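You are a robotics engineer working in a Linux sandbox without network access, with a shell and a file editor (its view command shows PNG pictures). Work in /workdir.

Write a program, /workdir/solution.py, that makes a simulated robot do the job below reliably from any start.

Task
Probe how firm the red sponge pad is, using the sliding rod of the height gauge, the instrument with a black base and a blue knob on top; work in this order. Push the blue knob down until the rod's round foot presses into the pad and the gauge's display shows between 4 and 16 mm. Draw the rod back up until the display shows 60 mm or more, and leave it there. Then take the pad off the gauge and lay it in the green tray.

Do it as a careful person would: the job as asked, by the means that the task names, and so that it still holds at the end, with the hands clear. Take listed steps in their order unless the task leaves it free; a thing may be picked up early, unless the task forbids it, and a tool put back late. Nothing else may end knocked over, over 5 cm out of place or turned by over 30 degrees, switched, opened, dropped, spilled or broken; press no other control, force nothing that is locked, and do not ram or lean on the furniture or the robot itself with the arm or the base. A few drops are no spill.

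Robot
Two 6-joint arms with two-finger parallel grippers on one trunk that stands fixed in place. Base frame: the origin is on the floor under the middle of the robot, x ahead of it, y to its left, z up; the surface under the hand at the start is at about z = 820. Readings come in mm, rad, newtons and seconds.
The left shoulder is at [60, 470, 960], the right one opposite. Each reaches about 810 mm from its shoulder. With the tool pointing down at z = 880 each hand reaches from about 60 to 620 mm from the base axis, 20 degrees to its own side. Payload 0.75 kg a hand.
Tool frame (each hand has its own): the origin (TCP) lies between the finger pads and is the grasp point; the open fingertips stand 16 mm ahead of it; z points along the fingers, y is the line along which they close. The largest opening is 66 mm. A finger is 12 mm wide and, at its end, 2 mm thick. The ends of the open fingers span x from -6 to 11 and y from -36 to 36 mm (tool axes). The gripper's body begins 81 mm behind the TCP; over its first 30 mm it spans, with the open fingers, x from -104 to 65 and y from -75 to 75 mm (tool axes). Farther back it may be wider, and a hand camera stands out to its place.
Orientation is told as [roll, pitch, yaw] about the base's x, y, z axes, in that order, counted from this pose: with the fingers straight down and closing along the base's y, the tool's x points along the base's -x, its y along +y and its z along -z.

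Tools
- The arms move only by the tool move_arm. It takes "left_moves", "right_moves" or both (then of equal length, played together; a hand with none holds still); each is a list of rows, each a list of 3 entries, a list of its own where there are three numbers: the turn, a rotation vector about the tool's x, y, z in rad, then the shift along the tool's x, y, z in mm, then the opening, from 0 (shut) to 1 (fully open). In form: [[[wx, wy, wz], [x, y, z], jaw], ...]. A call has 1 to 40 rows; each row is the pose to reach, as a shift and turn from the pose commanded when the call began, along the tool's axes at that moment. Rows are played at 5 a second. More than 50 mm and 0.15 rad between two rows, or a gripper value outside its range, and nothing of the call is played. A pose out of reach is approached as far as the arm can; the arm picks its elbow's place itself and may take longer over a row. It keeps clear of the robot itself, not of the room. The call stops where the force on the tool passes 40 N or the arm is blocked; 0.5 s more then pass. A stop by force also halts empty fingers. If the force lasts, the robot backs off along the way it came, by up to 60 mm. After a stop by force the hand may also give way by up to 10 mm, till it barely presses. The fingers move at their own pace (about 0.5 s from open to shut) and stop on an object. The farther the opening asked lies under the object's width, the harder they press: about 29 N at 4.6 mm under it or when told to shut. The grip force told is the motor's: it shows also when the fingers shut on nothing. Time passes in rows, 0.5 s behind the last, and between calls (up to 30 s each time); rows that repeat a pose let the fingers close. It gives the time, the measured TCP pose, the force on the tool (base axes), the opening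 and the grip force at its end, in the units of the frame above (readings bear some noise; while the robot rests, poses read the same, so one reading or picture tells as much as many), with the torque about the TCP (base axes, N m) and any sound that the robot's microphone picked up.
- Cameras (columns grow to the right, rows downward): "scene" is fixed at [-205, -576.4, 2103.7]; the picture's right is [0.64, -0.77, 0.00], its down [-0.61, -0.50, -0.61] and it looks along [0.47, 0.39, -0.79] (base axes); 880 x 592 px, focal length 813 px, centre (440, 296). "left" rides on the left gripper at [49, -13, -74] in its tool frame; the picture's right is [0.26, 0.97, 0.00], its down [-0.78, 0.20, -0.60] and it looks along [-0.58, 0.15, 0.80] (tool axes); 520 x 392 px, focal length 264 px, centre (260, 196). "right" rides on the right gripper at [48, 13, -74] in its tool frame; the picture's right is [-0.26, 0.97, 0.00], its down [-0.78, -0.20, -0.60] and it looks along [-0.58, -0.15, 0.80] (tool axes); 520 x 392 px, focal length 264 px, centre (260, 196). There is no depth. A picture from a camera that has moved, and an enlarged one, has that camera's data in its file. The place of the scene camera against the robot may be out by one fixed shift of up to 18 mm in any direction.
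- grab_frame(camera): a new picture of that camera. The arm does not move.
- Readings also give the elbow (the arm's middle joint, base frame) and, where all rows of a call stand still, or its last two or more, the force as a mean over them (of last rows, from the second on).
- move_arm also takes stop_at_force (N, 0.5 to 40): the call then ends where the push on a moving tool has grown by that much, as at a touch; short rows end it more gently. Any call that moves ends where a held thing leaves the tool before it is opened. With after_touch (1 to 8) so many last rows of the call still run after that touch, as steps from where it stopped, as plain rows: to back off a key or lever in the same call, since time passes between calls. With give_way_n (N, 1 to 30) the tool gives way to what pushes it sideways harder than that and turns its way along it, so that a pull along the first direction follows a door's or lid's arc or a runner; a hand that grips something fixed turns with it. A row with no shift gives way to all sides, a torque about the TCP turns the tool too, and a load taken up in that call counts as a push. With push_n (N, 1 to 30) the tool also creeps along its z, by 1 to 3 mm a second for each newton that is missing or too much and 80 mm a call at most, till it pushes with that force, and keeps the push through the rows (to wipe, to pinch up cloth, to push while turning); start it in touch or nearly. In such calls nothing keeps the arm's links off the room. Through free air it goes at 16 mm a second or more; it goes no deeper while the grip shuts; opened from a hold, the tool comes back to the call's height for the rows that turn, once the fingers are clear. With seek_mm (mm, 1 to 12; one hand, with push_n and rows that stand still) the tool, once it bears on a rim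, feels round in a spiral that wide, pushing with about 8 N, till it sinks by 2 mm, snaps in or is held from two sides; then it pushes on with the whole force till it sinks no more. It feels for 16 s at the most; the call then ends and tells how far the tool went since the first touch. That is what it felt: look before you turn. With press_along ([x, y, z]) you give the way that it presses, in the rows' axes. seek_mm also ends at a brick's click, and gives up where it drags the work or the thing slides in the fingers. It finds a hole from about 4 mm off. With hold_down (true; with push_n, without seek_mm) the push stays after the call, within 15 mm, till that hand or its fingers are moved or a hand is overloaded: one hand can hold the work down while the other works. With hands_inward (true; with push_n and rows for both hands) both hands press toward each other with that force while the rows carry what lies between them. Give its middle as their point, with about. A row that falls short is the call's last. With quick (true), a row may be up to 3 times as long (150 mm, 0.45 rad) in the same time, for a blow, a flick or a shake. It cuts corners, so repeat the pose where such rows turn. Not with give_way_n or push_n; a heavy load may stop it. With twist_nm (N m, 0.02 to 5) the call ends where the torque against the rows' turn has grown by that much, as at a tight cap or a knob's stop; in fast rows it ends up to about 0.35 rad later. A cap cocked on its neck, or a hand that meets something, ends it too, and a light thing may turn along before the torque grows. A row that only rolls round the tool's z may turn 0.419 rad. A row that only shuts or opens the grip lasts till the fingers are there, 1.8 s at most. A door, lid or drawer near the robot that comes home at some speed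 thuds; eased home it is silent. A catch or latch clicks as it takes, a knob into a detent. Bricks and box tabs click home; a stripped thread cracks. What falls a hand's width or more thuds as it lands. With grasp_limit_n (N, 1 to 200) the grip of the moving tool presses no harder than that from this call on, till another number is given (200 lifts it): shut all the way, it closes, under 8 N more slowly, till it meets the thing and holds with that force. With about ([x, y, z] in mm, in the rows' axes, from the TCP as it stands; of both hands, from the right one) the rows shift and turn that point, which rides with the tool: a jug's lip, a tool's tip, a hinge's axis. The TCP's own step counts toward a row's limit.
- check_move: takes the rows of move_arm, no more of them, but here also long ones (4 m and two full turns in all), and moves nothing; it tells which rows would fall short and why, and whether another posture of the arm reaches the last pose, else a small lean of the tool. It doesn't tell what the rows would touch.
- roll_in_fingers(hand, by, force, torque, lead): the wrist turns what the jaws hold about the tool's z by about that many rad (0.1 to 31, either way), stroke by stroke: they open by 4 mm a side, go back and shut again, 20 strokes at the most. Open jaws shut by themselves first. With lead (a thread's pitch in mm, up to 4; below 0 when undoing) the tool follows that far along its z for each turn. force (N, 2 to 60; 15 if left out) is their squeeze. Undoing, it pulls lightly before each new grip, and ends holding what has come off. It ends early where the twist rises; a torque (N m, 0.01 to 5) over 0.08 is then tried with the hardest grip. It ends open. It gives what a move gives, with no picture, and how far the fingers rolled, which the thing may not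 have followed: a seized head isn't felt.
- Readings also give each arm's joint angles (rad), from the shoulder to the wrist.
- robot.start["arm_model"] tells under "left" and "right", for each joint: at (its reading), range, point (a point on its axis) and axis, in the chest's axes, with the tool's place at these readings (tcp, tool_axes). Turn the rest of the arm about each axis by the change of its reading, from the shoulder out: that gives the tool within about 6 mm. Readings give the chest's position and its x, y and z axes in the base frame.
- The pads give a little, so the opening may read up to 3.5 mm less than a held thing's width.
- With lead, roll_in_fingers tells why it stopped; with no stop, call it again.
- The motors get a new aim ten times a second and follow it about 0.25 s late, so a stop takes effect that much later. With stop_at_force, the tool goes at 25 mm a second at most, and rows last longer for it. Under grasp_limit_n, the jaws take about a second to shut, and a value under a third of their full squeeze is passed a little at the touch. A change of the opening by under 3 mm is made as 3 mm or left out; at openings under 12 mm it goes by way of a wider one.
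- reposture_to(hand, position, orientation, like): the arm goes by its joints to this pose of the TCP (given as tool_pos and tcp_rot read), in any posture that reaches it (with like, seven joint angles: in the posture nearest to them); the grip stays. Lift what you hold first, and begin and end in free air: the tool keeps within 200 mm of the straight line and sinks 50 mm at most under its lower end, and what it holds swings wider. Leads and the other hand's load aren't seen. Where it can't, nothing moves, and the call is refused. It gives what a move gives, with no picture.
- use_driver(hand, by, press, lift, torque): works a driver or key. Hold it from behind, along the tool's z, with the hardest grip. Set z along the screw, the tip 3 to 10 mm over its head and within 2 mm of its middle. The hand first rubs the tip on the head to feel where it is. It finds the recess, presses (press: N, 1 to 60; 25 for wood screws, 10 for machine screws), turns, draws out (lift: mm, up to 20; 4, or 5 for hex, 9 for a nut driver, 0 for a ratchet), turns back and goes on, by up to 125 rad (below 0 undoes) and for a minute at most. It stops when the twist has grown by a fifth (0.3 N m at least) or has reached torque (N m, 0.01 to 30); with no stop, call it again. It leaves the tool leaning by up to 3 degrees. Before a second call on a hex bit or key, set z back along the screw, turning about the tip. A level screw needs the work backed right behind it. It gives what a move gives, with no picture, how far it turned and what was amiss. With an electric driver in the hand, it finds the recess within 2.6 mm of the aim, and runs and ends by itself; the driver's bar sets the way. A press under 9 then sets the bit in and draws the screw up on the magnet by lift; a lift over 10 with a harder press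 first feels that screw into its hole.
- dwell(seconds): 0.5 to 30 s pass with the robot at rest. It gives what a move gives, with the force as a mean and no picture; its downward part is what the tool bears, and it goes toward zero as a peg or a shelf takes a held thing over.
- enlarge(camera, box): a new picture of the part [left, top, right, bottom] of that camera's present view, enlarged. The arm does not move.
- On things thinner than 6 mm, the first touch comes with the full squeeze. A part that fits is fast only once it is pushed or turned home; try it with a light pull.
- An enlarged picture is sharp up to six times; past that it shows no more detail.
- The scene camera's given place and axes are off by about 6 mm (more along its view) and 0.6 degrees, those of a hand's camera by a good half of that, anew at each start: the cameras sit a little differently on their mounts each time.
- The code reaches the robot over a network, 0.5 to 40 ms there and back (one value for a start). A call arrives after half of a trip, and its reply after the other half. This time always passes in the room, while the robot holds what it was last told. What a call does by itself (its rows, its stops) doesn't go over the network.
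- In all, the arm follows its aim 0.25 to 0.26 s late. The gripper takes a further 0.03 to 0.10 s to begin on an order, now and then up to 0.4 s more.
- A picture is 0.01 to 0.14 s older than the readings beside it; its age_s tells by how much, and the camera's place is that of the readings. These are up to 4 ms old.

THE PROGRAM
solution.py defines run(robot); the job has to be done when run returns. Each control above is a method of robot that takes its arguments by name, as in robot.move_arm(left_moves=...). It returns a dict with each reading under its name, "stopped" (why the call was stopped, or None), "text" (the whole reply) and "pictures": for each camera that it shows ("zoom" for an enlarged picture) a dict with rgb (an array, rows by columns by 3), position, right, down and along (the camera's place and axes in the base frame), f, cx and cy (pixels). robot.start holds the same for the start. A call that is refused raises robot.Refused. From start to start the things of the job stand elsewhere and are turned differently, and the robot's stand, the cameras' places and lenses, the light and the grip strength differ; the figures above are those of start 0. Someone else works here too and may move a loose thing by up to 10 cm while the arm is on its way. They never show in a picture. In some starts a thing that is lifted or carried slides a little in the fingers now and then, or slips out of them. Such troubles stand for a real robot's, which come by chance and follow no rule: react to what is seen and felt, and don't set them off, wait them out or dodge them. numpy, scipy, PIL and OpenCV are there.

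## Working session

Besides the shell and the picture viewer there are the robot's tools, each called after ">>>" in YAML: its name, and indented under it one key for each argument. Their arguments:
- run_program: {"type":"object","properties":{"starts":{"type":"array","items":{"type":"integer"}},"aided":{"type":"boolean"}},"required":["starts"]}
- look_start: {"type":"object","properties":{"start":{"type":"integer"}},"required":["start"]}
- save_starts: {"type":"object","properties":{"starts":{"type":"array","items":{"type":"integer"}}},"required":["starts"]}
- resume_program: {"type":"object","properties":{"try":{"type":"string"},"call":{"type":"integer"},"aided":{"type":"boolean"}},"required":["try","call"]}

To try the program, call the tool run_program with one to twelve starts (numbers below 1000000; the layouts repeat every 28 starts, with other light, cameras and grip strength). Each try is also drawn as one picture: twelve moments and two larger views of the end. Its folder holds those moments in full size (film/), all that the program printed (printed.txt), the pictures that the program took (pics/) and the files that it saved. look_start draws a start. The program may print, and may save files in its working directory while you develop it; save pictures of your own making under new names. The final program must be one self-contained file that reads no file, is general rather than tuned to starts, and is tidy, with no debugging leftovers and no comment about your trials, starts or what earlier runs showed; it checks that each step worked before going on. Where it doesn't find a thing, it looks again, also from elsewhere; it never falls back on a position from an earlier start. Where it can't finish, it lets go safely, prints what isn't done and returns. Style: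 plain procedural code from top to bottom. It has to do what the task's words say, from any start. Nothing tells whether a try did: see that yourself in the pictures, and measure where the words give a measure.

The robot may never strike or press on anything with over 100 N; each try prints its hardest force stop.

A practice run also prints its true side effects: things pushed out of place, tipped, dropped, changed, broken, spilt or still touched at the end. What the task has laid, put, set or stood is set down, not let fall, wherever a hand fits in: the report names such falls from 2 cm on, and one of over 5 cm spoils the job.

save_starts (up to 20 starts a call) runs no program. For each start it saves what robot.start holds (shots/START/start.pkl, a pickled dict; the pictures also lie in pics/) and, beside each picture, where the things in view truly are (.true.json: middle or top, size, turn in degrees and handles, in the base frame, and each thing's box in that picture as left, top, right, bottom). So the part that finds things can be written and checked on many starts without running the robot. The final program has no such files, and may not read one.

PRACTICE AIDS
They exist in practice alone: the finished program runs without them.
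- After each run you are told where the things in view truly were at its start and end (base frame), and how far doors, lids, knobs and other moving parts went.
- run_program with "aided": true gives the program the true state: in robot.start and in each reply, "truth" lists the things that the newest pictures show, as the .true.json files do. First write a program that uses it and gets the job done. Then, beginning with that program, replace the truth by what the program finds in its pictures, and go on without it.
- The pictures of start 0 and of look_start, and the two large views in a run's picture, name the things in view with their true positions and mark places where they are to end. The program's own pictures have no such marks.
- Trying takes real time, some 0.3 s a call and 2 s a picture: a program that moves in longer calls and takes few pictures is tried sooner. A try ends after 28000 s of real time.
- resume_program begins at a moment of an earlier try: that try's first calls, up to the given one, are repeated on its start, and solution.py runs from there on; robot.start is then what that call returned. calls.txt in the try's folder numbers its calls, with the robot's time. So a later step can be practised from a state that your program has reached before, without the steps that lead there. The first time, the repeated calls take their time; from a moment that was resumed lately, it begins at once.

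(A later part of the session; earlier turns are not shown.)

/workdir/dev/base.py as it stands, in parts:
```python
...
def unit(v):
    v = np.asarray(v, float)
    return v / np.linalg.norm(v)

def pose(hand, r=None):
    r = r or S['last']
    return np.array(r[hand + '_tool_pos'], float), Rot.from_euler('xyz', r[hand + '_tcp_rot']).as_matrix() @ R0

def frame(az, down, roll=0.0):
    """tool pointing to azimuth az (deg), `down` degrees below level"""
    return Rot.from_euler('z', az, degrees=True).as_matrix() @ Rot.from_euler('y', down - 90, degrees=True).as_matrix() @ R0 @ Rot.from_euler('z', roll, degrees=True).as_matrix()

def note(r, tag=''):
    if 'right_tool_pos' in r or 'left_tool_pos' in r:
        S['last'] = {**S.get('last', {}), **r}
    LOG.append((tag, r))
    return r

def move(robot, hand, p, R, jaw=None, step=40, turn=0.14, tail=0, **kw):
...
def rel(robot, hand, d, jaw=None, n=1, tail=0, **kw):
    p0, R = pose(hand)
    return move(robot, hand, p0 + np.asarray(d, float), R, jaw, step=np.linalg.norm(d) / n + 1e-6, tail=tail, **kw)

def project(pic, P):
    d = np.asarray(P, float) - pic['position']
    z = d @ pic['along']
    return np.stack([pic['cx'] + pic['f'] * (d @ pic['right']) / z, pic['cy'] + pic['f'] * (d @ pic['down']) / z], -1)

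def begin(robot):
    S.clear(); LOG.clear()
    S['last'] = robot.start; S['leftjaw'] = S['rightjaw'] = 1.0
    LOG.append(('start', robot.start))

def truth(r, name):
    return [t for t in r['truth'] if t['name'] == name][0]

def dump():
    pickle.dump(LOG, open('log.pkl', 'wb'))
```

View /tmp/a.png

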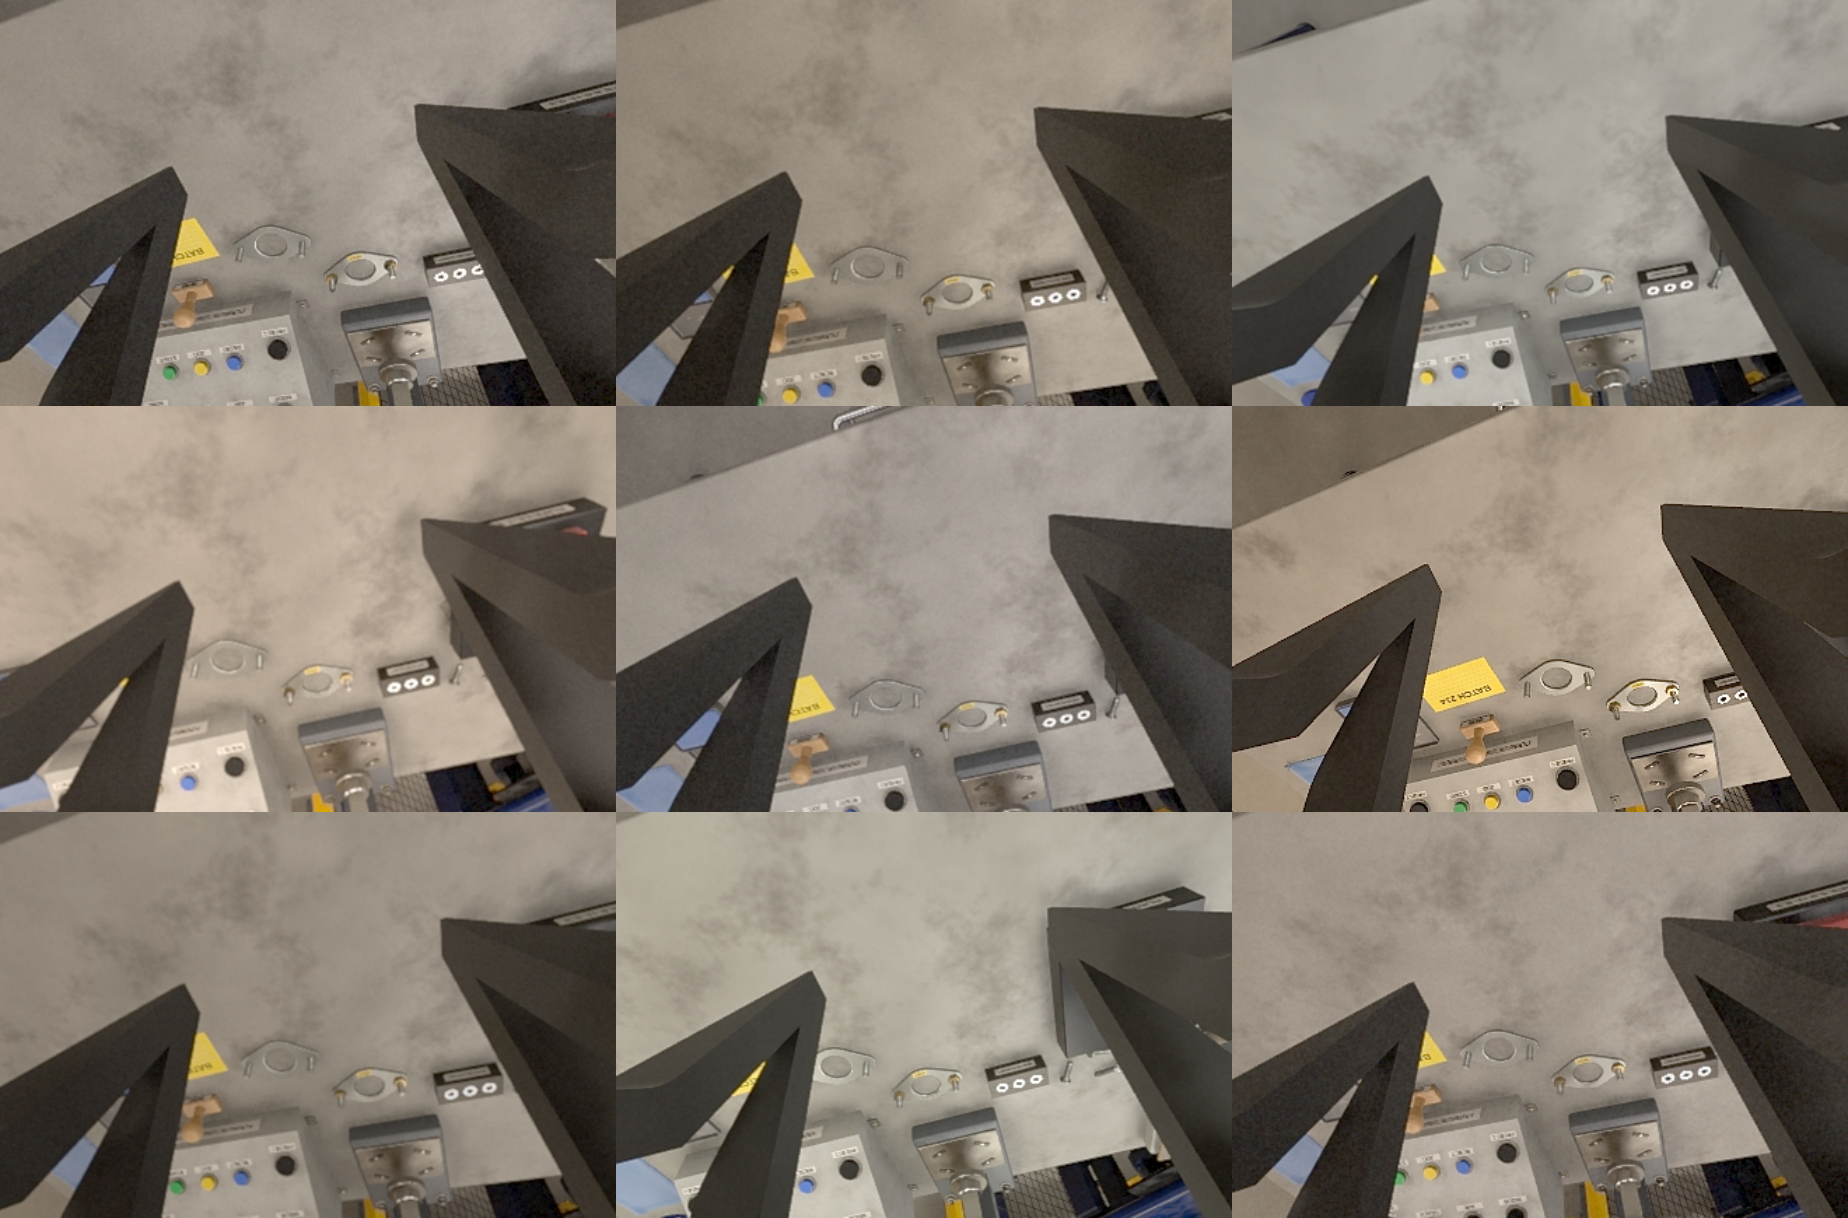

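```bash
cd /workdir; cat > dev/t4.py <<'E'
import pickle,sys; sys.path.insert(0,'dev')
from base import *
from scipy.ndimage import map_coordinates
np.set_printoptions(suppress=True,linewidth=150,precision=2)
along=unit([-0.576,-0.153,0.803]); right=unit([-0.256,0.967,0]); right=unit(right-along*(right@along)); down=np.cross(along,right)
cam=dict(position=np.array([48.5,12.85,-73.2]),along=along,right=right,down=down,f=264.3,cx=260,cy=196)
def s2(p): return np.array(p)/1.4+40
FL=s2([(100,214),(171,167),(187,196),(178,235)])
FR=s2([(480,108),(415,104),(417,139),(455,210)])
def samp(g,P): return map_coordinates(g,[P[...,1],P[...,0]],order=1,mode='nearest')
def fit(g,F,sign):
    segs=[]
    for a,b in zip(F[:-1],F[1:]):
        t=unit(b-a); n=sign*np.array([t[1],-t[0]]); L=np.linalg.norm(b-a)
        segs.append((a+np.arange(3,L-2.5,1.0)[:,None]*t,n))
    best=None
    for dx in range(-18,19):
        for dy in range(-18,19):
            sc=sum((samp(g,P+[dx,dy]+2*n)-samp(g,P+[dx,dy]-2*n)).mean() for P,n in segs)
            if best is None or sc>best[0]: best=(sc,dx,dy)
    lines=[]
    for P,n in segs:
        o=np.arange(-4,4.01,.25)
        pr=samp(g,P[:,None]+best[1:]+o[None,:,None]*n)
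        mid=(pr[:,:3].mean(1)+pr[:,-3:].mean(1))/2
        k=np.argmax(pr>mid[:,None],1).clip(1); i=np.arange(len(P))
        e=o[k-1]+.25*(mid-pr[i,k-1])/(pr[i,k]-pr[i,k-1]+1e-9)
        Q=P+best[1:]+e[:,None]*n
        vx,vy,x,y=cv2.fitLine(Q.astype(np.float32),cv2.DIST_HUBER,0.3,.01,.01)[:,0]
        lines.append(np.cross([x,y,1],[x+vx,y+vy,1]))
    c=[np.cross(lines[0],lines[1]),np.cross(lines[1],lines[2])]
    c=[x[:2]/x[2] for x in c]
    d0=unit([lines[0][1],-lines[0][0]]); d0*=np.sign(d0@(F[0]-F[1])); d2=unit([lines[2][1],-lines[2][0]]); d2*=np.sign(d2@(F[3]-F[2]))
    return np.array([c[0]+50*d0,c[0],c[1],c[1]+50*d2])+.5
def back(u,y):
    d=along+right*(u[0]-260)/264.3+down*(u[1]-196)/264.3
    return cam['position']+d*(y-cam['position'][1])/d[1]
for h in('right','left'):
  A=[]
  for s in range(40):
    d=pickle.load(open(f'shots/{s}/start.pkl','rb')); g=d['pictures'][h]['rgb'].astype(float).mean(2)
    if h=='left': g=g[:,::-1]
    A.append(np.vstack([fit(g,FL,1),fit(g,FR,-1)]))
  A=np.array(A); M=np.median(A,0); print(np.c_[A.mean(0),M,A.std(0)])
  print('tip widths',np.median(np.linalg.norm(A[:,1]-A[:,2],axis=1)),np.median(np.linalg.norm(A[:,5]-A[:,6],axis=1)))
  for y in (33,34,35): print(y,np.array([back(u,-y if k<4 else y) for k,u in enumerate(A.mean(0))])[:,[0,2]].round(1).tolist())
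  np.save(f'/tmp/fing_{h}.npy',A)
E
python3 dev/t4.py
```

```text
[[ 128.12  186.89  126.42  186.62    5.94    6.2 ]
 [ 171.73  162.46  170.19  161.61    5.77    5.54]
 [ 183.03  183.8   181.71  183.56    5.26    5.41]
 [ 173.28  232.84  171.8   232.58    5.87    5.43]
 [ 440.38  755.64  395.91  121.49  281.49 3952.65]
 [ 391.75  752.7   345.99  117.48  288.78 3961.11]
 [ 347.17  145.12  347.53  144.47    5.67    6.32]
 [ 370.5   189.34  370.62  188.78    6.28    6.38]]
tip widths 24.133525461313205 26.853540116516804
33 [[17.7, -13.1], [8.5, 16.4], [-1.7, 16.4], [-6.7, -7.0], [-625.6, -202.3], [501.7, 14.4], [-1.6, 16.9], [-3.7, -8.9]]
34 [[17.1, -11.8], [7.7, 18.3], [-2.8, 18.3], [-7.9, -5.6], [-659.1, -208.7], [524.2, 18.8], [-4.1, 21.3], [-6.3, -5.7]]
35 [[16.4, -10.5], [6.8, 20.3], [-3.9, 20.3], [-9.1, -4.1], [-692.6, -215.1], [546.6, 23.1], [-6.6, 25.8], [-8.8, -2.5]]
[[135.35 196.09 129.11 186.8   42.17  62.11]
 [177.17 171.14 172.75 162.34  31.35  59.3 ]
 [183.33 183.01 183.5  183.66   4.37   3.74]
 [173.6  232.05 173.88 232.65   4.86   3.78]
 [395.12 122.55 395.42 123.21   7.04   6.64]
 [345.34 118.24 345.72 118.74   7.     5.29]
 [347.24 144.98 347.42 145.07   7.15   4.6 ]
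 [370.4  189.28 370.48 189.52   7.91   4.79]]
tip widths 24.10066334491462 26.431905585582506
33 [[14.2, -12.8], [4.1, 17.0], [-1.7, 16.9], [-6.7, -6.6], [23.6, -24.2], [9.0, 16.6], [-1.5, 16.7], [-3.7, -8.8]]
34 [[13.5, -11.5], [3.1, 19.0], [-2.8, 18.9], [-7.9, -5.2], [22.4, -21.8], [7.0, 21.1], [-4.0, 21.2], [-6.3, -5.6]]
35 [[12.7, -10.1], [2.2, 20.9], [-3.9, 20.9], [-9.1, -3.7], [21.2, -19.3], [5.1, 25.5], [-6.5, 25.7], [-8.9, -2.4]]
```

```bash
cd /workdir; cat > dev/vis.py <<'E'
from scipy.ndimage import map_coordinates
from scipy.optimize import least_squares

PAD = np.array([96.0, 64.0, 16.0])
FINGER_OUTLINES = (
    np.array([[15.4, -33, -5.7], [8.6, -33, 16.5], [-1.7, -33, 16.5], [-5.5, -33, -1.2]]),
    np.array([[14.2, 33, 1.7], [8.8, 33, 16.6], [-1.6, 33, 16.7], [-3.3, 33, -4.0]]))

def sample(img, uv):
    return map_coordinates(img, [uv[..., 1] - 0.5, uv[..., 0] - 0.5], order=1, mode='nearest')

def in_tool(pic, p, R):
    cam = dict(pic)
    cam['position'] = R.T @ (pic['position'] - p)
    for k in ('right', 'down', 'along'):
        cam[k] = R.T @ pic[k]
    return cam

def calibrate(pic, hand, p, R):
    cam = in_tool(pic, p, R)
    grey = cv2.GaussianBlur(pic['rgb'].astype(np.float32).mean(2), (0, 0), 0.6)
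    grey /= np.percentile(grey, 75)
    pts, normals = [], []
    for outline in FINGER_OUTLINES:
        outline = outline * [1, 1 if hand == 'right' else -1, 1]
        uv = project(cam, outline)
        for k in range(3):
            t = unit(uv[k + 1] - uv[k])
            n = np.array([t[1], -t[0]])
            n *= np.sign(n @ (uv[k:k + 2].mean(0) - uv.mean(0)))
            for s in np.linspace(0.15, 0.85, 10):
                pts.append(outline[k] + s * (outline[k + 1] - outline[k]))
                normals.append(n)
    pts, normals = np.array(pts), np.array(normals)
    g = np.arange(-9, 9.1, 0.75)
    shifts = np.stack(np.meshgrid(g, g, g), -1).reshape(-1, 3)
    uv = project(cam, pts[None] - shifts[:, None])
    score = np.clip(sample(grey, uv + 2 * normals) - sample(grey, uv - 2 * normals), -0.4, 0.4).mean(1)
    shift = shifts[np.argmax(score)]
    uv = project(cam, pts - shift)
    steps = np.arange(-4, 4.01, 0.25)
    profile = sample(grey, uv[:, None] + steps[None, :, None] * normals[:, None])
    slope = np.clip(np.gradient(profile, axis=1), 0, None) ** 2
    edge = uv + normals * ((slope @ steps) / (slope.sum(1) + 1e-9))[:, None]
    good = profile[:, -1] - profile[:, 0] > 0.25
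    fit = least_squares(lambda s: np.r_[((project(cam, pts - s) - edge) * normals).sum(1)[good], 0.1 * s], shift, loss='soft_l1', f_scale=0.4)
    cam['position'] = cam['position'] + fit.x
    return cam, fit.x, good.mean(), np.sqrt(np.mean(fit.fun[:-3] ** 2))

def pad_points(corner=6.0, edge=2.0):
    pts = []
    for sx, sy in ((1, 1), (1, -1), (-1, 1), (-1, -1)):
        for a in np.linspace(0, np.pi / 2, 5):
            for b in (0, np.pi / 4, np.pi / 2):
                r = corner - edge + edge * np.cos(b)
                for sz in (1, -1):
                    pts.append([sx * (PAD[0] / 2 - corner + r * np.cos(a)), sy * (PAD[1] / 2 - corner + r * np.sin(a)), sz * (PAD[2] / 2 - edge + edge * np.sin(b))])
    return np.array(pts)
PAD_POINTS = pad_points()

def redness(rgb):
    r, g, b = cv2.GaussianBlur(rgb.astype(np.float32), (0, 0), 0.8).transpose(2, 0, 1)
    return (r - np.maximum(g, b) - np.abs(g - b)) / (r + 25)

def outline_of(mask):
    c = max(cv2.findContours(mask.astype(np.uint8), cv2.RETR_EXTERNAL, cv2.CHAIN_APPROX_NONE)[0], key=cv2.contourArea)[:, 0] + 0.5
    return c

def hull_gap(uv, outline):
    hull = uv[cv2.convexHull(uv.astype(np.float32), returnPoints=False)[:, 0]]
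    t = np.roll(hull, -1, 0) - hull
    n = np.c_[t[:, 1], -t[:, 0]] / (np.linalg.norm(t, axis=1)[:, None] + 1e-9)
    return (outline @ n.T - (hull * n).sum(1)).max(1)

def fit_pad(cam, outline, c0, R0_, tilt_sd=0.08, pts=None):
    pts = PAD_POINTS if pts is None else pts
    def place(x):
        return c0 + x[:3], R0_ @ Rot.from_rotvec(x[3:] / 50).as_matrix()
    def res(x):
        c, R = place(x)
        return np.r_[hull_gap(project(cam, c + pts @ R.T), outline) + 0.5, x[3:5] / 50 / tilt_sd]
    x = np.zeros(6)
    for scale in (5, 1):
        f = least_squares(res, x, loss='cauchy', f_scale=scale, diff_step=None)
        x = f.x
    return *place(x), np.mean(np.abs(f.fun[:-2]) < 1.5), np.median(np.abs(f.fun[:-2]))
E
cat > dev/t5.py <<'E'
import pickle,sys,time; sys.path.insert(0,'dev')
exec(open('dev/base.py').read()+open('dev/vis.py').read())
np.set_printoptions(suppress=True,linewidth=150,precision=2)
for s in range(0,40,3):
    d=pickle.load(open(f'shots/{s}/start.pkl','rb'))
    t=time.time()
    print(s,*[calibrate(d['pictures'][h],h,*pose(h,d))[1:] for h in('right','left')],time.time()-t)
ims=[]
for s in (1,19):
    L=pickle.load(open(f'runs/004_start{s}/log.pkl','rb'))
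    P = np.array(truth(L[0][1], 'scouring pad')['centre'])
    cam=calibrate(L[0][1]['pictures']['right'],'right',*pose('right',L[0][1]))[0]
    for tag,r in L:
        if 'right_tool_pos' in r: last=r
        if tag in('p1','p2'):
            pic=r['pictures']['right']; p,R=pose('right',last)
            red=redness(pic['rgb']); o=outline_of(red>0.12)
            Rp=Rot.from_euler('z',90,degrees=True).as_matrix()
            for cr,er in ((4,1),(6,1),(6,2),(6,3),(8,2),(8,4),(5,2)):
                c,Rf,inl,med=fit_pad(cam,o,R.T@(P-p),R.T@Rp,pts=pad_points(cr,er))
                print(s,tag,cr,er,p+R@c-P,np.degrees(Rot.from_matrix(R@Rf@Rp.T).as_rotvec()),round(inl,2),round(med,2))
            c,Rf,inl,med=fit_pad(cam,o,R.T@(P-p),R.T@Rp)
            im=cv2.resize(np.dstack([np.clip(red*400+60,0,255)]*3).astype(np.uint8),None,fx=3,fy=3)
            cv2.polylines(im,[cv2.convexHull((project(cam,c+PAD_POINTS@Rf.T)*3).astype(np.int32))],True,(0,255,0))
            ims.append(im[:650,400:1200])
cv2.imwrite('/tmp/a.png',np.vstack([np.hstack(ims[:2]),np.hstack(ims[2:])]))
E
python3 dev/t5.py
```

```text
0 (array([-0.75,  1.32,  6.01]), np.float64(1.0), np.float64(0.37489372084995504)) (array([ 0.43,  1.46, -4.03]), np.float64(1.0), np.float64(0.44452015029065145)) 0.2346632480621338
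3 (array([ 2.2 , -2.2 , -1.63]), np.float64(1.0), np.float64(0.23915373077976476)) (array([-0.77, -5.64, -2.18]), np.float64(1.0), np.float64(0.22520707628023448)) 0.17630982398986816
6 (array([ 2.52, -1.41, -1.45]), np.float64(1.0), np.float64(0.2951777131795509)) (array([-0.35,  2.12,  3.4 ]), np.float64(1.0), np.float64(0.24325500411338388)) 0.16784930229187012
9 (array([ 0.21, -0.45,  1.68]), np.float64(1.0), np.float64(0.33050557684902593)) (array([ 2.45, -0.08, -6.72]), np.float64(1.0), np.float64(0.2012723927789331)) 0.17195439338684082
12 (array([-0.87, -2.35,  3.15]), np.float64(1.0), np.float64(0.24839535348541017)) (array([ 0.15, -4.2 , -6.38]), np.float64(1.0), np.float64(0.26342273017376044)) 0.16506290435791016
15 (array([-2.53,  0.2 , -8.49]), np.float64(1.0), np.float64(0.27830515686759444)) (array([ 3.76, -0.28, -2.1 ]), np.float64(1.0), np.float64(0.3494428490132862)) 0.16364622116088867
18 (array([-1.18, -0.01,  0.98]), np.float64(1.0), np.float64(0.3020482942289839)) (array([0.39, 0.65, 1.23]), np.float64(1.0), np.float64(0.21663500184963486)) 0.16953063011169434
21 (array([-1.8 , -0.17,  4.05]), np.float64(1.0), np.float64(0.19282616524590623)) (array([ 0.78, -2.2 , -0.03]), np.float64(1.0), np.float64(0.22961684166970348)) 0.1707899570465088
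24 (array([ 0.52, -2.91, -1.74]), np.float64(1.0), np.float64(0.4478171851355676)) (array([ 1.4 ,  0.21, -1.08]), np.float64(0.8833333333333333), np.float64(0.18191393776172063)) 0.16559529304504395
27 (array([ 0.3 ,  3.68, -3.38]), np.float64(1.0), np.float64(0.2114338306052007)) (array([ 2.68,  0.05, -0.71]), np.float64(1.0), np.float64(0.3970637365491816)) 0.162888765335083
30 (array([-0.23, -0.73, -2.61]), np.float64(1.0), np.float64(0.18805384736016426)) (array([-3.29, -1.4 ,  3.64]), np.float64(1.0), np.float64(0.3167612833888168)) 0.1642608642578125
33 (array([1.12, 0.92, 4.84]), np.float64(1.0), np.float64(0.3478878407573672)) (array([ 0.11,  0.89, -0.34]), np.float64(1.0), np.float64(0.4638134554721746)) 0.1696949005126953
36 (array([ 3.44,  2.01, -0.16]), np.float64(1.0), np.float64(0.36267500500973665)) (array([-0.04,  1.39,  0.73]), np.float64(1.0), np.float64(0.14934949054313787)) 0.16367411613464355
39 (array([ 0.54,  1.77, -2.26]), np.float64(1.0), np.float64(0.37553100477751983)) (array([ 1.95,  0.3 , -4.48]), np.float64(1.0), np.float64(0.18601175847016568)) 0.16305065155029297
1 p1 4 1 [ -1.27 -12.48  16.  ] [-0.25 -0.81  1.56] 0.91 0.41
1 p1 6 1 [ -1.24 -13.03  16.36] [-0.39 -0.71  1.51] 0.97 0.36
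1 p1 6 2 [ -1.25 -14.14  17.04] [-0.07 -0.75  1.56] 0.95 0.4
1 p1 6 3 [ -1.24 -15.69  17.99] [ 0.13 -0.67  1.67] 0.92 0.41
1 p1 8 2 [ -1.24 -14.91  17.52] [-0.2  -0.76  1.49] 0.98 0.33
1 p1 8 4 [ -1.24 -17.55  19.14] [ 0.33 -0.77  1.59] 0.94 0.37
1 p1 5 2 [ -1.26 -14.02  16.95] [-0.05 -0.75  1.6 ] 0.92 0.42
1 p2 4 1 [ 0.25 -7.48  9.28] [ 0.81 -0.58  1.08] 0.96 0.44
1 p2 6 1 [ 0.25 -8.41  9.71] [ 0.53 -0.39  1.13] 0.99 0.38
1 p2 6 2 [ 0.18 -9.16 10.04] [ 0.84 -0.57  1.13] 0.99 0.4
1 p2 6 3 [  0.09 -10.27  10.53] [ 1.04 -0.65  1.18] 0.95 0.54
1 p2 8 2 [  0.17 -10.22  10.5 ] [ 0.55 -0.43  1.16] 0.98 0.4
1 p2 8 4 [  0.01 -12.25  11.42] [ 1.04 -0.68  1.19] 0.95 0.44
1 p2 5 2 [ 0.17 -8.77  9.86] [ 0.95 -0.64  1.13] 0.97 0.51
19 p1 4 1 [ -0.8  -15.84   5.68] [-2.75 -4.75  3.95] 0.94 0.4
19 p1 6 1 [ -0.77 -16.33   6.05] [-2.87 -4.8   3.87] 0.99 0.35
19 p1 6 2 [ -0.77 -17.47   6.83] [-2.55 -4.8   3.94] 0.98 0.39
19 p1 6 3 [ -0.73 -19.01   7.91] [-2.34 -4.72  4.  ] 0.94 0.4
19 p1 8 2 [ -0.75 -18.28   7.42] [-2.69 -4.87  3.83] 1.0 0.31
19 p1 8 4 [ -0.73 -20.89   9.23] [-2.14 -4.88  3.92] 0.96 0.37
19 p1 5 2 [ -0.78 -17.37   6.76] [-2.54 -4.74  3.98] 0.95 0.4
19 p2 4 1 [-2.47 -8.72  1.42] [-1.85 -4.79  3.8 ] 0.96 0.36
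19 p2 6 1 [-2.43 -9.53  1.88] [-2.08 -4.67  3.76] 0.99 0.33
19 p2 6 2 [ -2.5  -10.4    2.33] [-1.79 -4.77  3.84] 0.99 0.35
19 p2 6 3 [ -2.56 -11.61   2.97] [-1.61 -4.75  3.96] 0.95 0.49
19 p2 8 2 [ -2.48 -11.42   2.86] [-2.04 -4.74  3.8 ] 1.0 0.3
19 p2 8 4 [ -2.6  -13.61   4.02] [-1.59 -4.85  3.93] 0.95 0.41
19 p2 5 2 [ -2.52 -10.07   2.14] [-1.71 -4.8   3.88] 0.97 0.44
```

View /tmp/a.png

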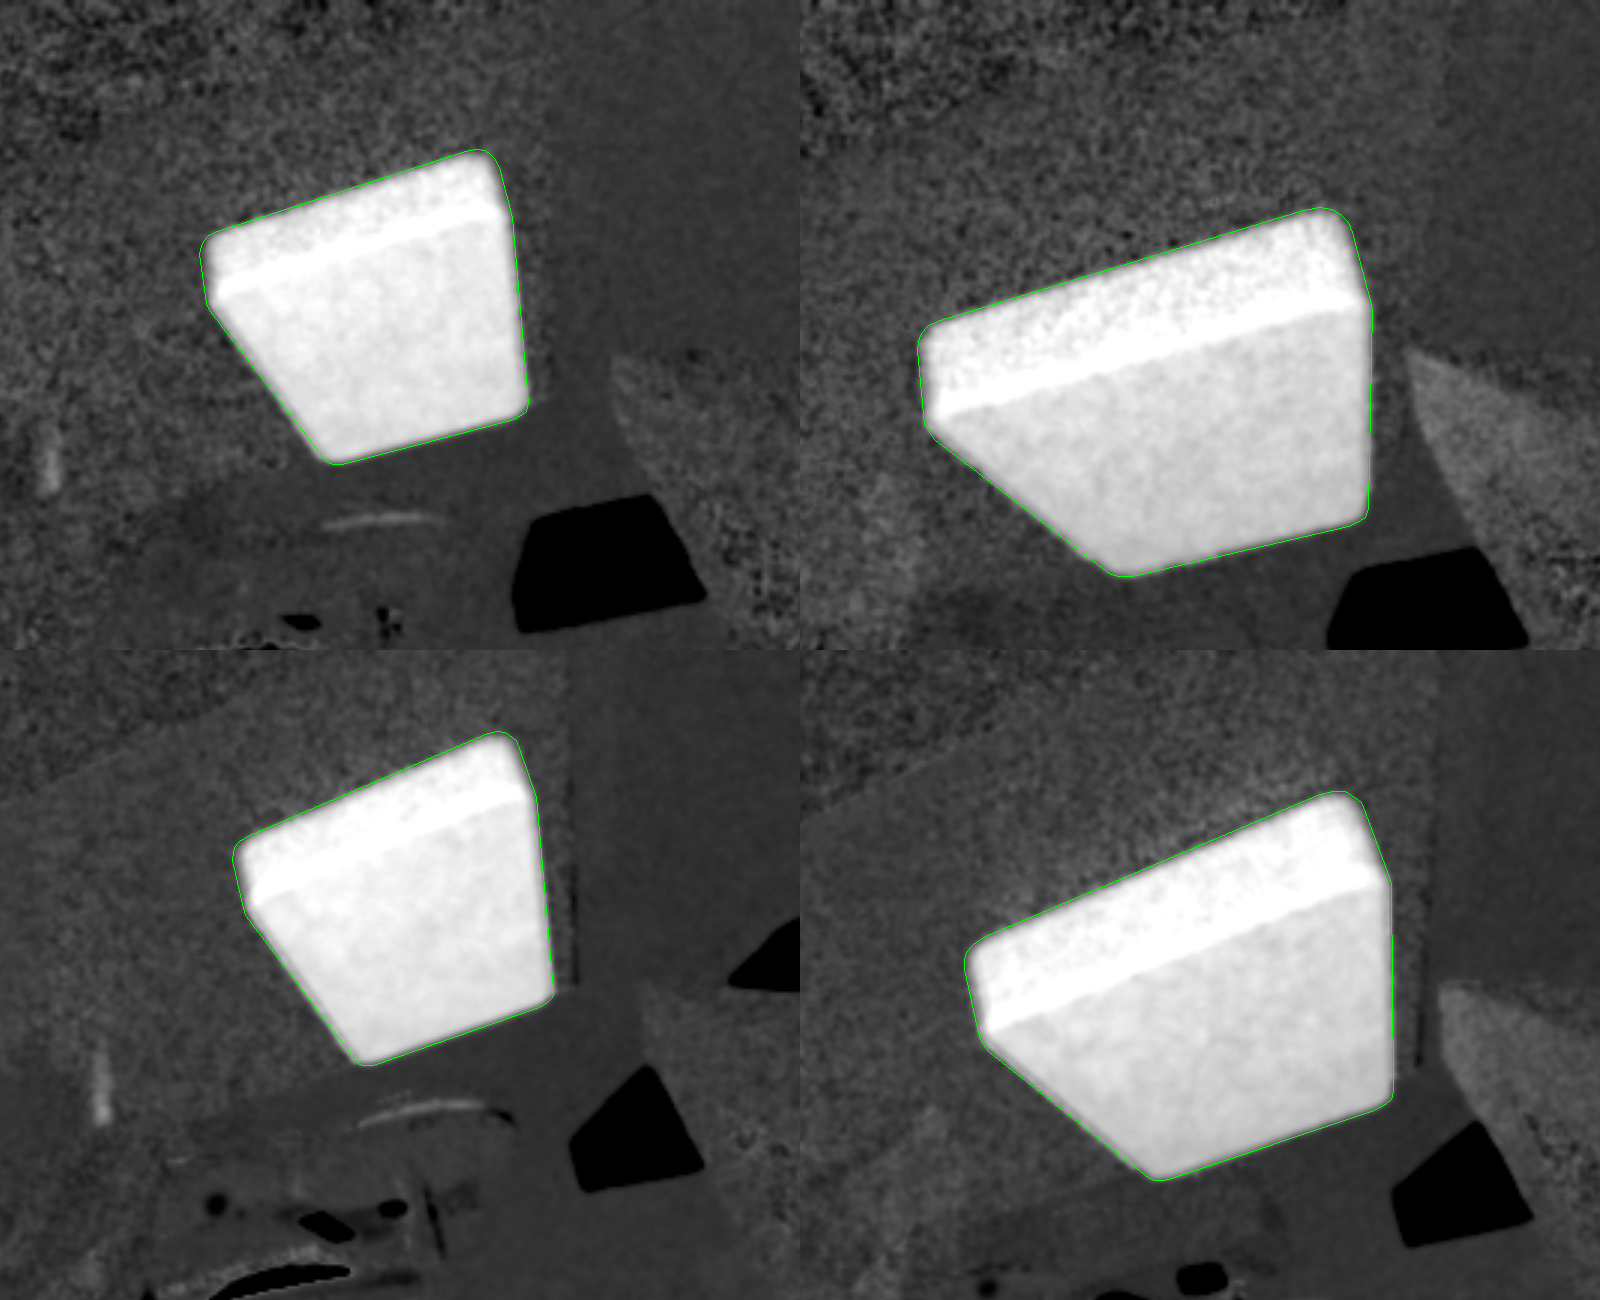

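```bash
cd /workdir; cat >> dev/vis.py <<'E'

def sharpen(outline, chroma, reach=4.0):
    """moves outline points to the half-way level of the colour step"""
    t = np.roll(outline, -4, 0) - np.roll(outline, 4, 0)
    n = np.c_[-t[:, 1], t[:, 0]] / (np.linalg.norm(t, axis=1)[:, None] + 1e-9)
    n *= np.sign(((outline - outline.mean(0)) * n).sum())
    steps = np.arange(-reach - 1, reach - 0.99, 0.25)
    profile = sample(chroma, outline[:, None] + steps[None, :, None] * n[:, None])
    slope = np.clip(-np.gradient(profile, axis=1), 0, None) ** 2
    return outline + n * ((slope @ steps) / (slope.sum(1) + 1e-9))[:, None]

def red_chroma(rgb):
    r, g, b = cv2.GaussianBlur(rgb.astype(np.float32), (0, 0), 0.8).transpose(2, 0, 1)
    return r - 0.6 * g - 0.6 * b
E
sed -i 's/, outline) + 0.5, x/, outline), x/' dev/vis.py
cat > dev/t5.py <<'E'
import pickle,sys,time; sys.path.insert(0,'dev')
exec(open('dev/base.py').read()+open('dev/vis.py').read())
np.set_printoptions(suppress=True,linewidth=150,precision=2)
ims=[]
for s in (1,19):
    L=pickle.load(open(f'runs/004_start{s}/log.pkl','rb'))
    P = np.array(truth(L[0][1], 'scouring pad')['centre'])
    cam=calibrate(L[0][1]['pictures']['right'],'right',*pose('right',L[0][1]))[0]
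    for tag,r in L:
        if 'right_tool_pos' in r: last=r
        if tag in('p1','p2'):
            pic=r['pictures']['right']; p,R=pose('right',last)
            red=redness(pic['rgb']); o=sharpen(outline_of(red>0.15),red_chroma(pic['rgb']))
            Rp=Rot.from_euler('z',90,degrees=True).as_matrix()
            for cr,er,sz in ((4,1,(96,64,16)),(6,1,(96,64,16)),(6,2,(96,64,16)),(8,1,(96,64,16)),(6,1,(100,68,16)),(8,1,(100,68,16)),(6,1,(98,66,18))):
                PAD[:]=sz
                c,Rf,inl,med=fit_pad(cam,o,R.T@(P-p),R.T@Rp,pts=pad_points(cr,er))
                print(s,tag,cr,er,sz,p+R@c-P,np.degrees(Rot.from_matrix(R@Rf@Rp.T).as_rotvec()),round(inl,2),round(med,2))
            c,Rf,inl,med=fit_pad(cam,o,R.T@(P-p),R.T@Rp)
            im=cv2.resize((255*(pic['rgb'][...,::-1]/255.)**.6).astype(np.uint8),None,fx=4,fy=4,interpolation=cv2.INTER_CUBIC)
            for u in o: cv2.circle(im,tuple((u*4).astype(int)),1,(0,255,0))
            ims.append(im[100:800,600:1400])
cv2.imwrite('/tmp/a.png',np.vstack([np.hstack(ims[:2]),np.hstack(ims[2:])]))
L=pickle.load(open('runs/003_start1/log.pkl','rb'))
pic=L[2][1]['pictures']['zoom']
o=sharpen(outline_of(redness(pic['rgb'])>0.15),red_chroma(pic['rgb']))
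for cr,er,sz in ((4,1,(96,64,16)),(6,1,(96,64,16)),(6,2,(96,64,16)),(8,1,(96,64,16)),(6,1,(100,68,16)),(8,1,(100,68,16)),(6,1,(98,66,18))):
    PAD[:]=sz
    c,Rf,inl,med=fit_pad(pic,o,np.array([513,-210,868.]),Rp,pts=pad_points(cr,er),tilt_sd=.001)
    print(cr,er,sz,c,inl,med)
E
python3 dev/t5.py
```

```text
1 p1 4 1 (96, 64, 16) [-0.57 -5.39 11.64] [ 0.3  -0.6   1.19] 1.0 0.14
1 p1 6 1 (96, 64, 16) [-0.58 -6.28 12.19] [ 0.12 -0.49  1.24] 1.0 0.11
1 p1 6 2 (96, 64, 16) [-0.58 -7.29 12.81] [ 0.49 -0.59  1.2 ] 1.0 0.12
1 p1 8 1 (96, 64, 16) [-0.61 -7.16 12.74] [-0.06 -0.44  1.27] 1.0 0.2
1 p1 6 1 (100, 68, 16) [0.32 4.39 5.58] [ 1.24 -0.48  1.28] 1.0 0.1
1 p1 8 1 (100, 68, 16) [0.29 3.54 6.1 ] [ 1.08 -0.41  1.31] 1.0 0.15
1 p1 6 1 (98, 66, 18) [-0.15  0.12  8.2 ] [-0.33 -0.41  1.28] 1.0 0.13
1 p2 4 1 (96, 64, 16) [ 0.62 -4.46  7.81] [ 0.66 -0.34  1.01] 1.0 0.27
1 p2 6 1 (96, 64, 16) [ 0.6  -5.47  8.28] [ 0.38 -0.27  1.01] 0.98 0.27
1 p2 6 2 (96, 64, 16) [ 0.55 -6.24  8.59] [ 0.71 -0.36  1.02] 1.0 0.23
1 p2 8 1 (96, 64, 16) [ 0.51 -5.36  8.22] [ 0.48 -0.43  0.75] 0.89 0.36
1 p2 6 1 (100, 68, 16) [1.6  2.4  4.69] [ 1.29 -0.29  1.02] 1.0 0.23
1 p2 8 1 (100, 68, 16) [1.57 1.84 4.94] [ 1.17 -0.22  0.95] 0.92 0.36
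1 p2 6 1 (98, 66, 18) [1.02 0.64 5.39] [ 0.23 -0.4   0.76] 0.92 0.33
19 p1 4 1 (96, 64, 16) [-0.51 -8.8   0.94] [-2.34 -4.63  3.75] 1.0 0.1
19 p1 6 1 (96, 64, 16) [-0.51 -9.7   1.55] [-2.53 -4.62  3.74] 1.0 0.12
19 p1 6 2 (96, 64, 16) [ -0.51 -10.73   2.26] [-2.16 -4.67  3.74] 1.0 0.1
19 p1 8 1 (96, 64, 16) [ -0.52 -10.48   2.1 ] [-2.69 -4.58  3.75] 0.99 0.22
19 p1 6 1 (100, 68, 16) [-0.06  1.14 -5.98] [-1.38 -4.58  3.8 ] 1.0 0.09
19 p1 8 1 (100, 68, 16) [-0.07  0.37 -5.44] [-1.52 -4.53  3.8 ] 1.0 0.2
19 p1 6 1 (98, 66, 18) [-0.29 -3.2  -2.99] [-2.95 -4.58  3.74] 1.0 0.14
19 p2 4 1 (96, 64, 16) [-2.28 -5.25 -0.38] [-1.93 -4.62  3.8 ] 1.0 0.16
19 p2 6 1 (96, 64, 16) [-2.27 -6.18  0.12] [-2.19 -4.62  3.77] 1.0 0.22
19 p2 6 2 (96, 64, 16) [-2.31 -7.12  0.6 ] [-1.89 -4.66  3.81] 1.0 0.17
19 p2 8 1 (96, 64, 16) [-2.37 -6.1   0.07] [-2.1  -4.78  3.54] 0.88 0.3
19 p2 6 1 (100, 68, 16) [-1.69  1.99 -4.21] [-1.26 -4.59  3.82] 1.0 0.19
19 p2 8 1 (100, 68, 16) [-1.72  1.66 -4.03] [-1.31 -4.61  3.74] 0.91 0.3
19 p2 6 1 (98, 66, 18) [-2.09 -0.09 -3.21] [-2.37 -4.78  3.54] 0.92 0.24
4 1 (96, 64, 16) [ 495.6  -192.72  915.42] 0.6998689384010485 0.33860442753706366
6 1 (96, 64, 16) [ 495.25 -192.36  916.6 ] 0.7051114023591087 0.3337317082821105
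6 2 (96, 64, 16) [ 492.89 -190.15  924.63] 0.7208387942332897 0.32867249188641523
8 1 (96, 64, 16) [ 494.57 -191.72  918.96] 0.6461336828309305 0.45942106232030255
6 1 (100, 68, 16) [ 512.46 -208.31  859.55] 0.7339449541284404 0.28844806676457324
8 1 (100, 68, 16) [ 511.94 -207.8   861.31] 0.6618610747051114 0.4546351503305459
6 1 (98, 66, 18) [ 506.44 -202.72  879.34] 0.7221494102228048 0.3288839854016601
```

View /tmp/a.png

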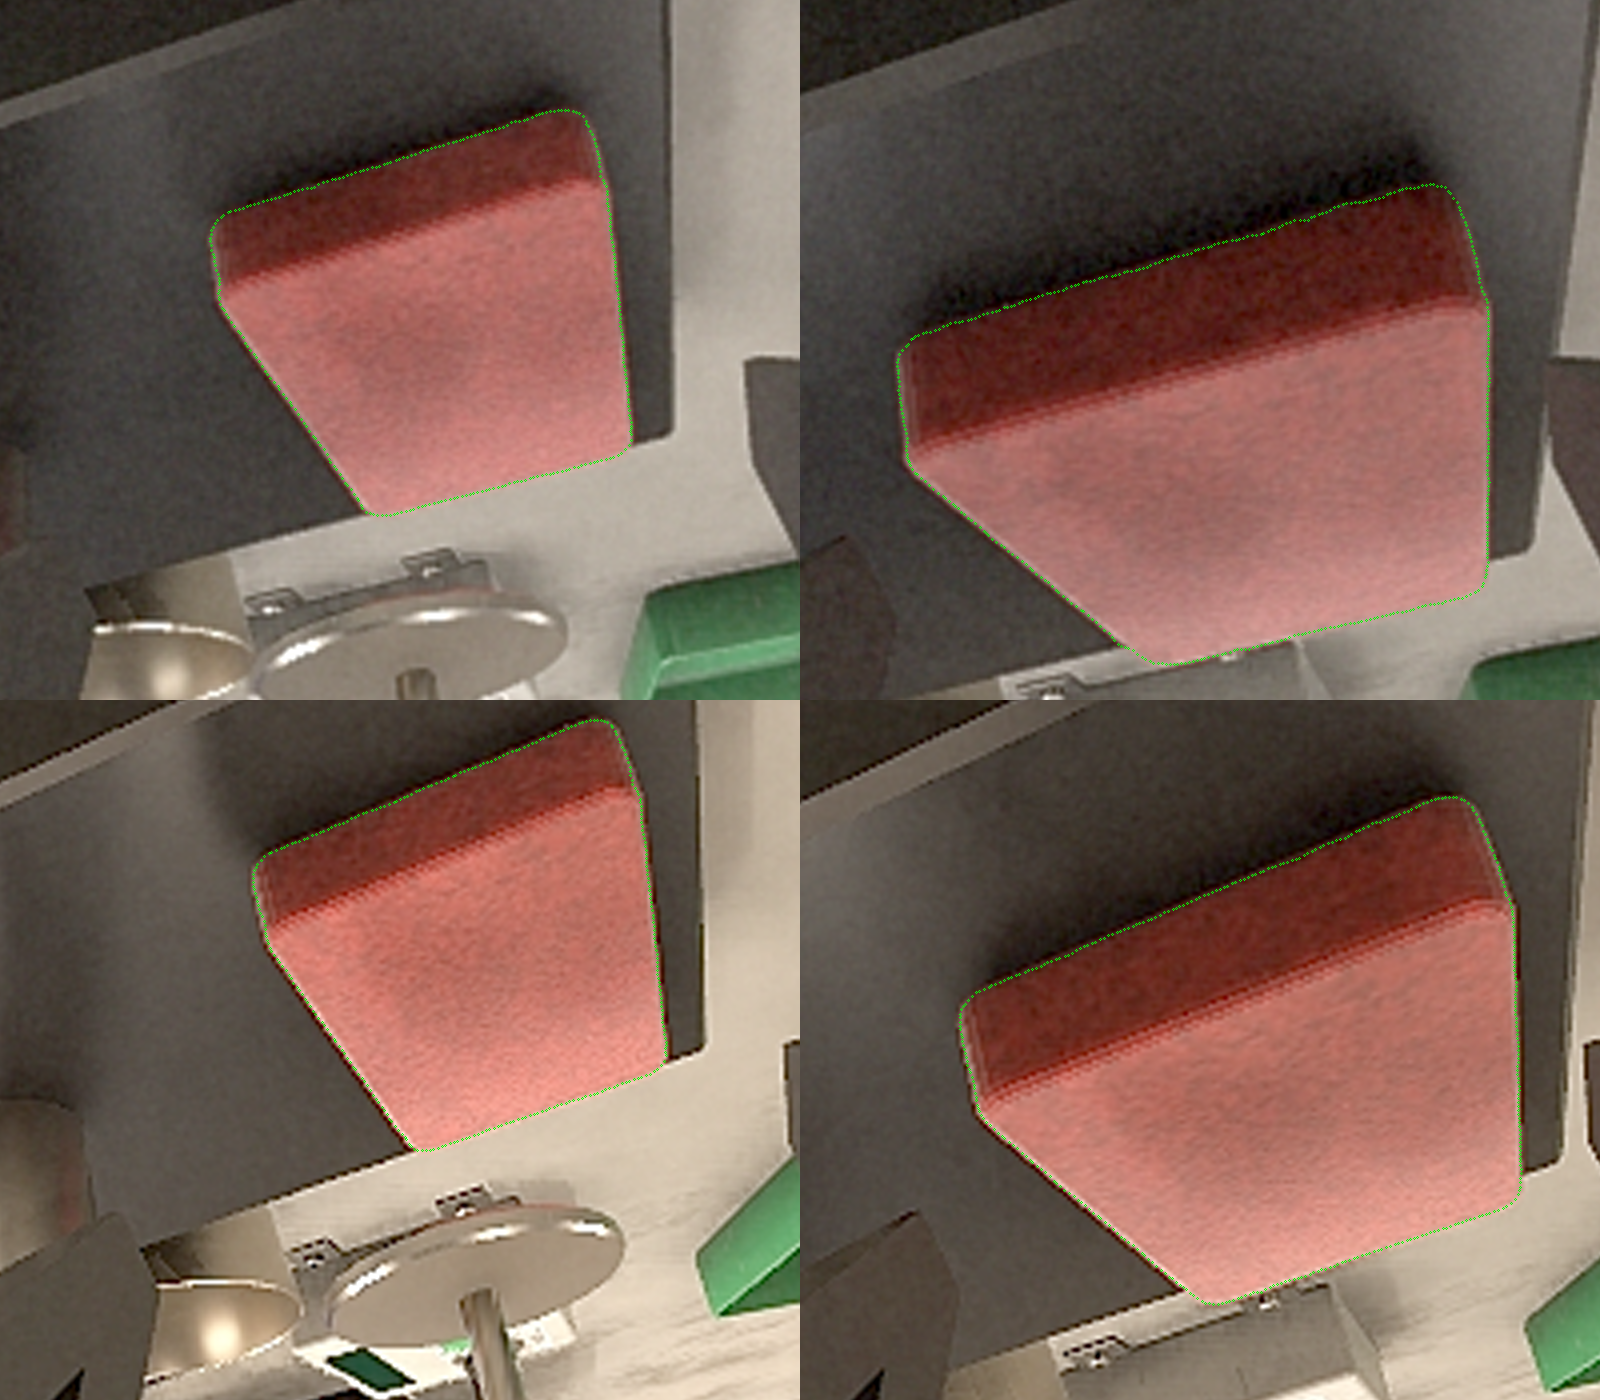

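```bash
cd /workdir; sed -i 's/^PAD = np.array.*/PAD = np.array([99.0, 67.0, 16.0])/; s/def pad_points(corner=6.0, edge=2.0)/def pad_points(corner=6.0, edge=1.5)/' dev/vis.py
cat > dev/e3.py <<'E'
np.set_printoptions(suppress=True,linewidth=150,precision=1)
def see_pad(robot, cam, P, Rp):
    r = note(robot.grab_frame(camera='right'), 'pad')
    pic = r['pictures']['right']; p, R = pose('right')
    o = sharpen(outline_of(redness(pic['rgb']) > 0.15), red_chroma(pic['rgb']))
    c, Rf, inl, med = fit_pad(cam, o, R.T @ (P - p), R.T @ Rp)
    print('pad in tool', c, np.degrees(Rot.from_matrix(R @ Rf @ Rp.T).as_rotvec()), round(inl, 2), round(med, 2))
    return c, Rf
def tr(r):
    for t in r['truth']:
        if t['name'] == 'scouring pad': print('   TRUE', t['centre'], t.get('corners'), t.get('top_z'))
def shot(robot, P):
    r = note(robot.grab_frame(camera='right')); tr(r)
    sc = robot.start['pictures']['scene']; u = project(sc, P)
    r = note(robot.enlarge(camera='scene', box=[int(u[0] - 74), int(u[1] - 50), int(u[0] + 74), int(u[1] + 50)]))
def run(robot):
    begin(robot)
    P = np.array(truth(robot.start, 'scouring pad')['centre'])
    Rp = Rot.from_euler('z', 90, degrees=True).as_matrix()
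    cam = calibrate(robot.start['pictures']['right'], 'right', *pose('right'))[0]
    R = frame(90, 38)
    G = P + [0, -38, 8]
    move(robot, 'right', G - R[:, 2] * 150 + [-60, 0, 50], R)
    move(robot, 'right', G - R[:, 2] * 70 + [0, 0, 20], R)
    # wanted pose in the pad's frame
    Rw = Rp.T @ R
    def go(off, jaw=None, **kw):
        p, R_ = pose('right')
        c, Rf = see_pad(robot, cam, P, Rp)
        return move(robot, 'right', p + R_ @ (c + Rf @ np.array(off)), R_ @ Rf @ Rw, jaw, **kw)
    go([-70, 0, 50])
    go([-52, 0, 32])
    go([-48, 0, 28], jaw=0.75)
    shot(robot, P)
    for k in range(7):
        tr(rel(robot, 'right', [0, 0, -3.5], stop_at_force=15))
    shot(robot, P)
    for j in (0.6, 0.45, 0.3, 0.0):
        r = rel(robot, 'right', [0, 0, 0], jaw=j, tail=3); print(r['right_grasp_force']); tr(r)
    shot(robot, P)
    rel(robot, 'right', [0, -10, 25])
    shot(robot, P)
    dump()
E
cat dev/base.py dev/vis.py dev/e3.py > solution.py
```

```text
(no output)
```

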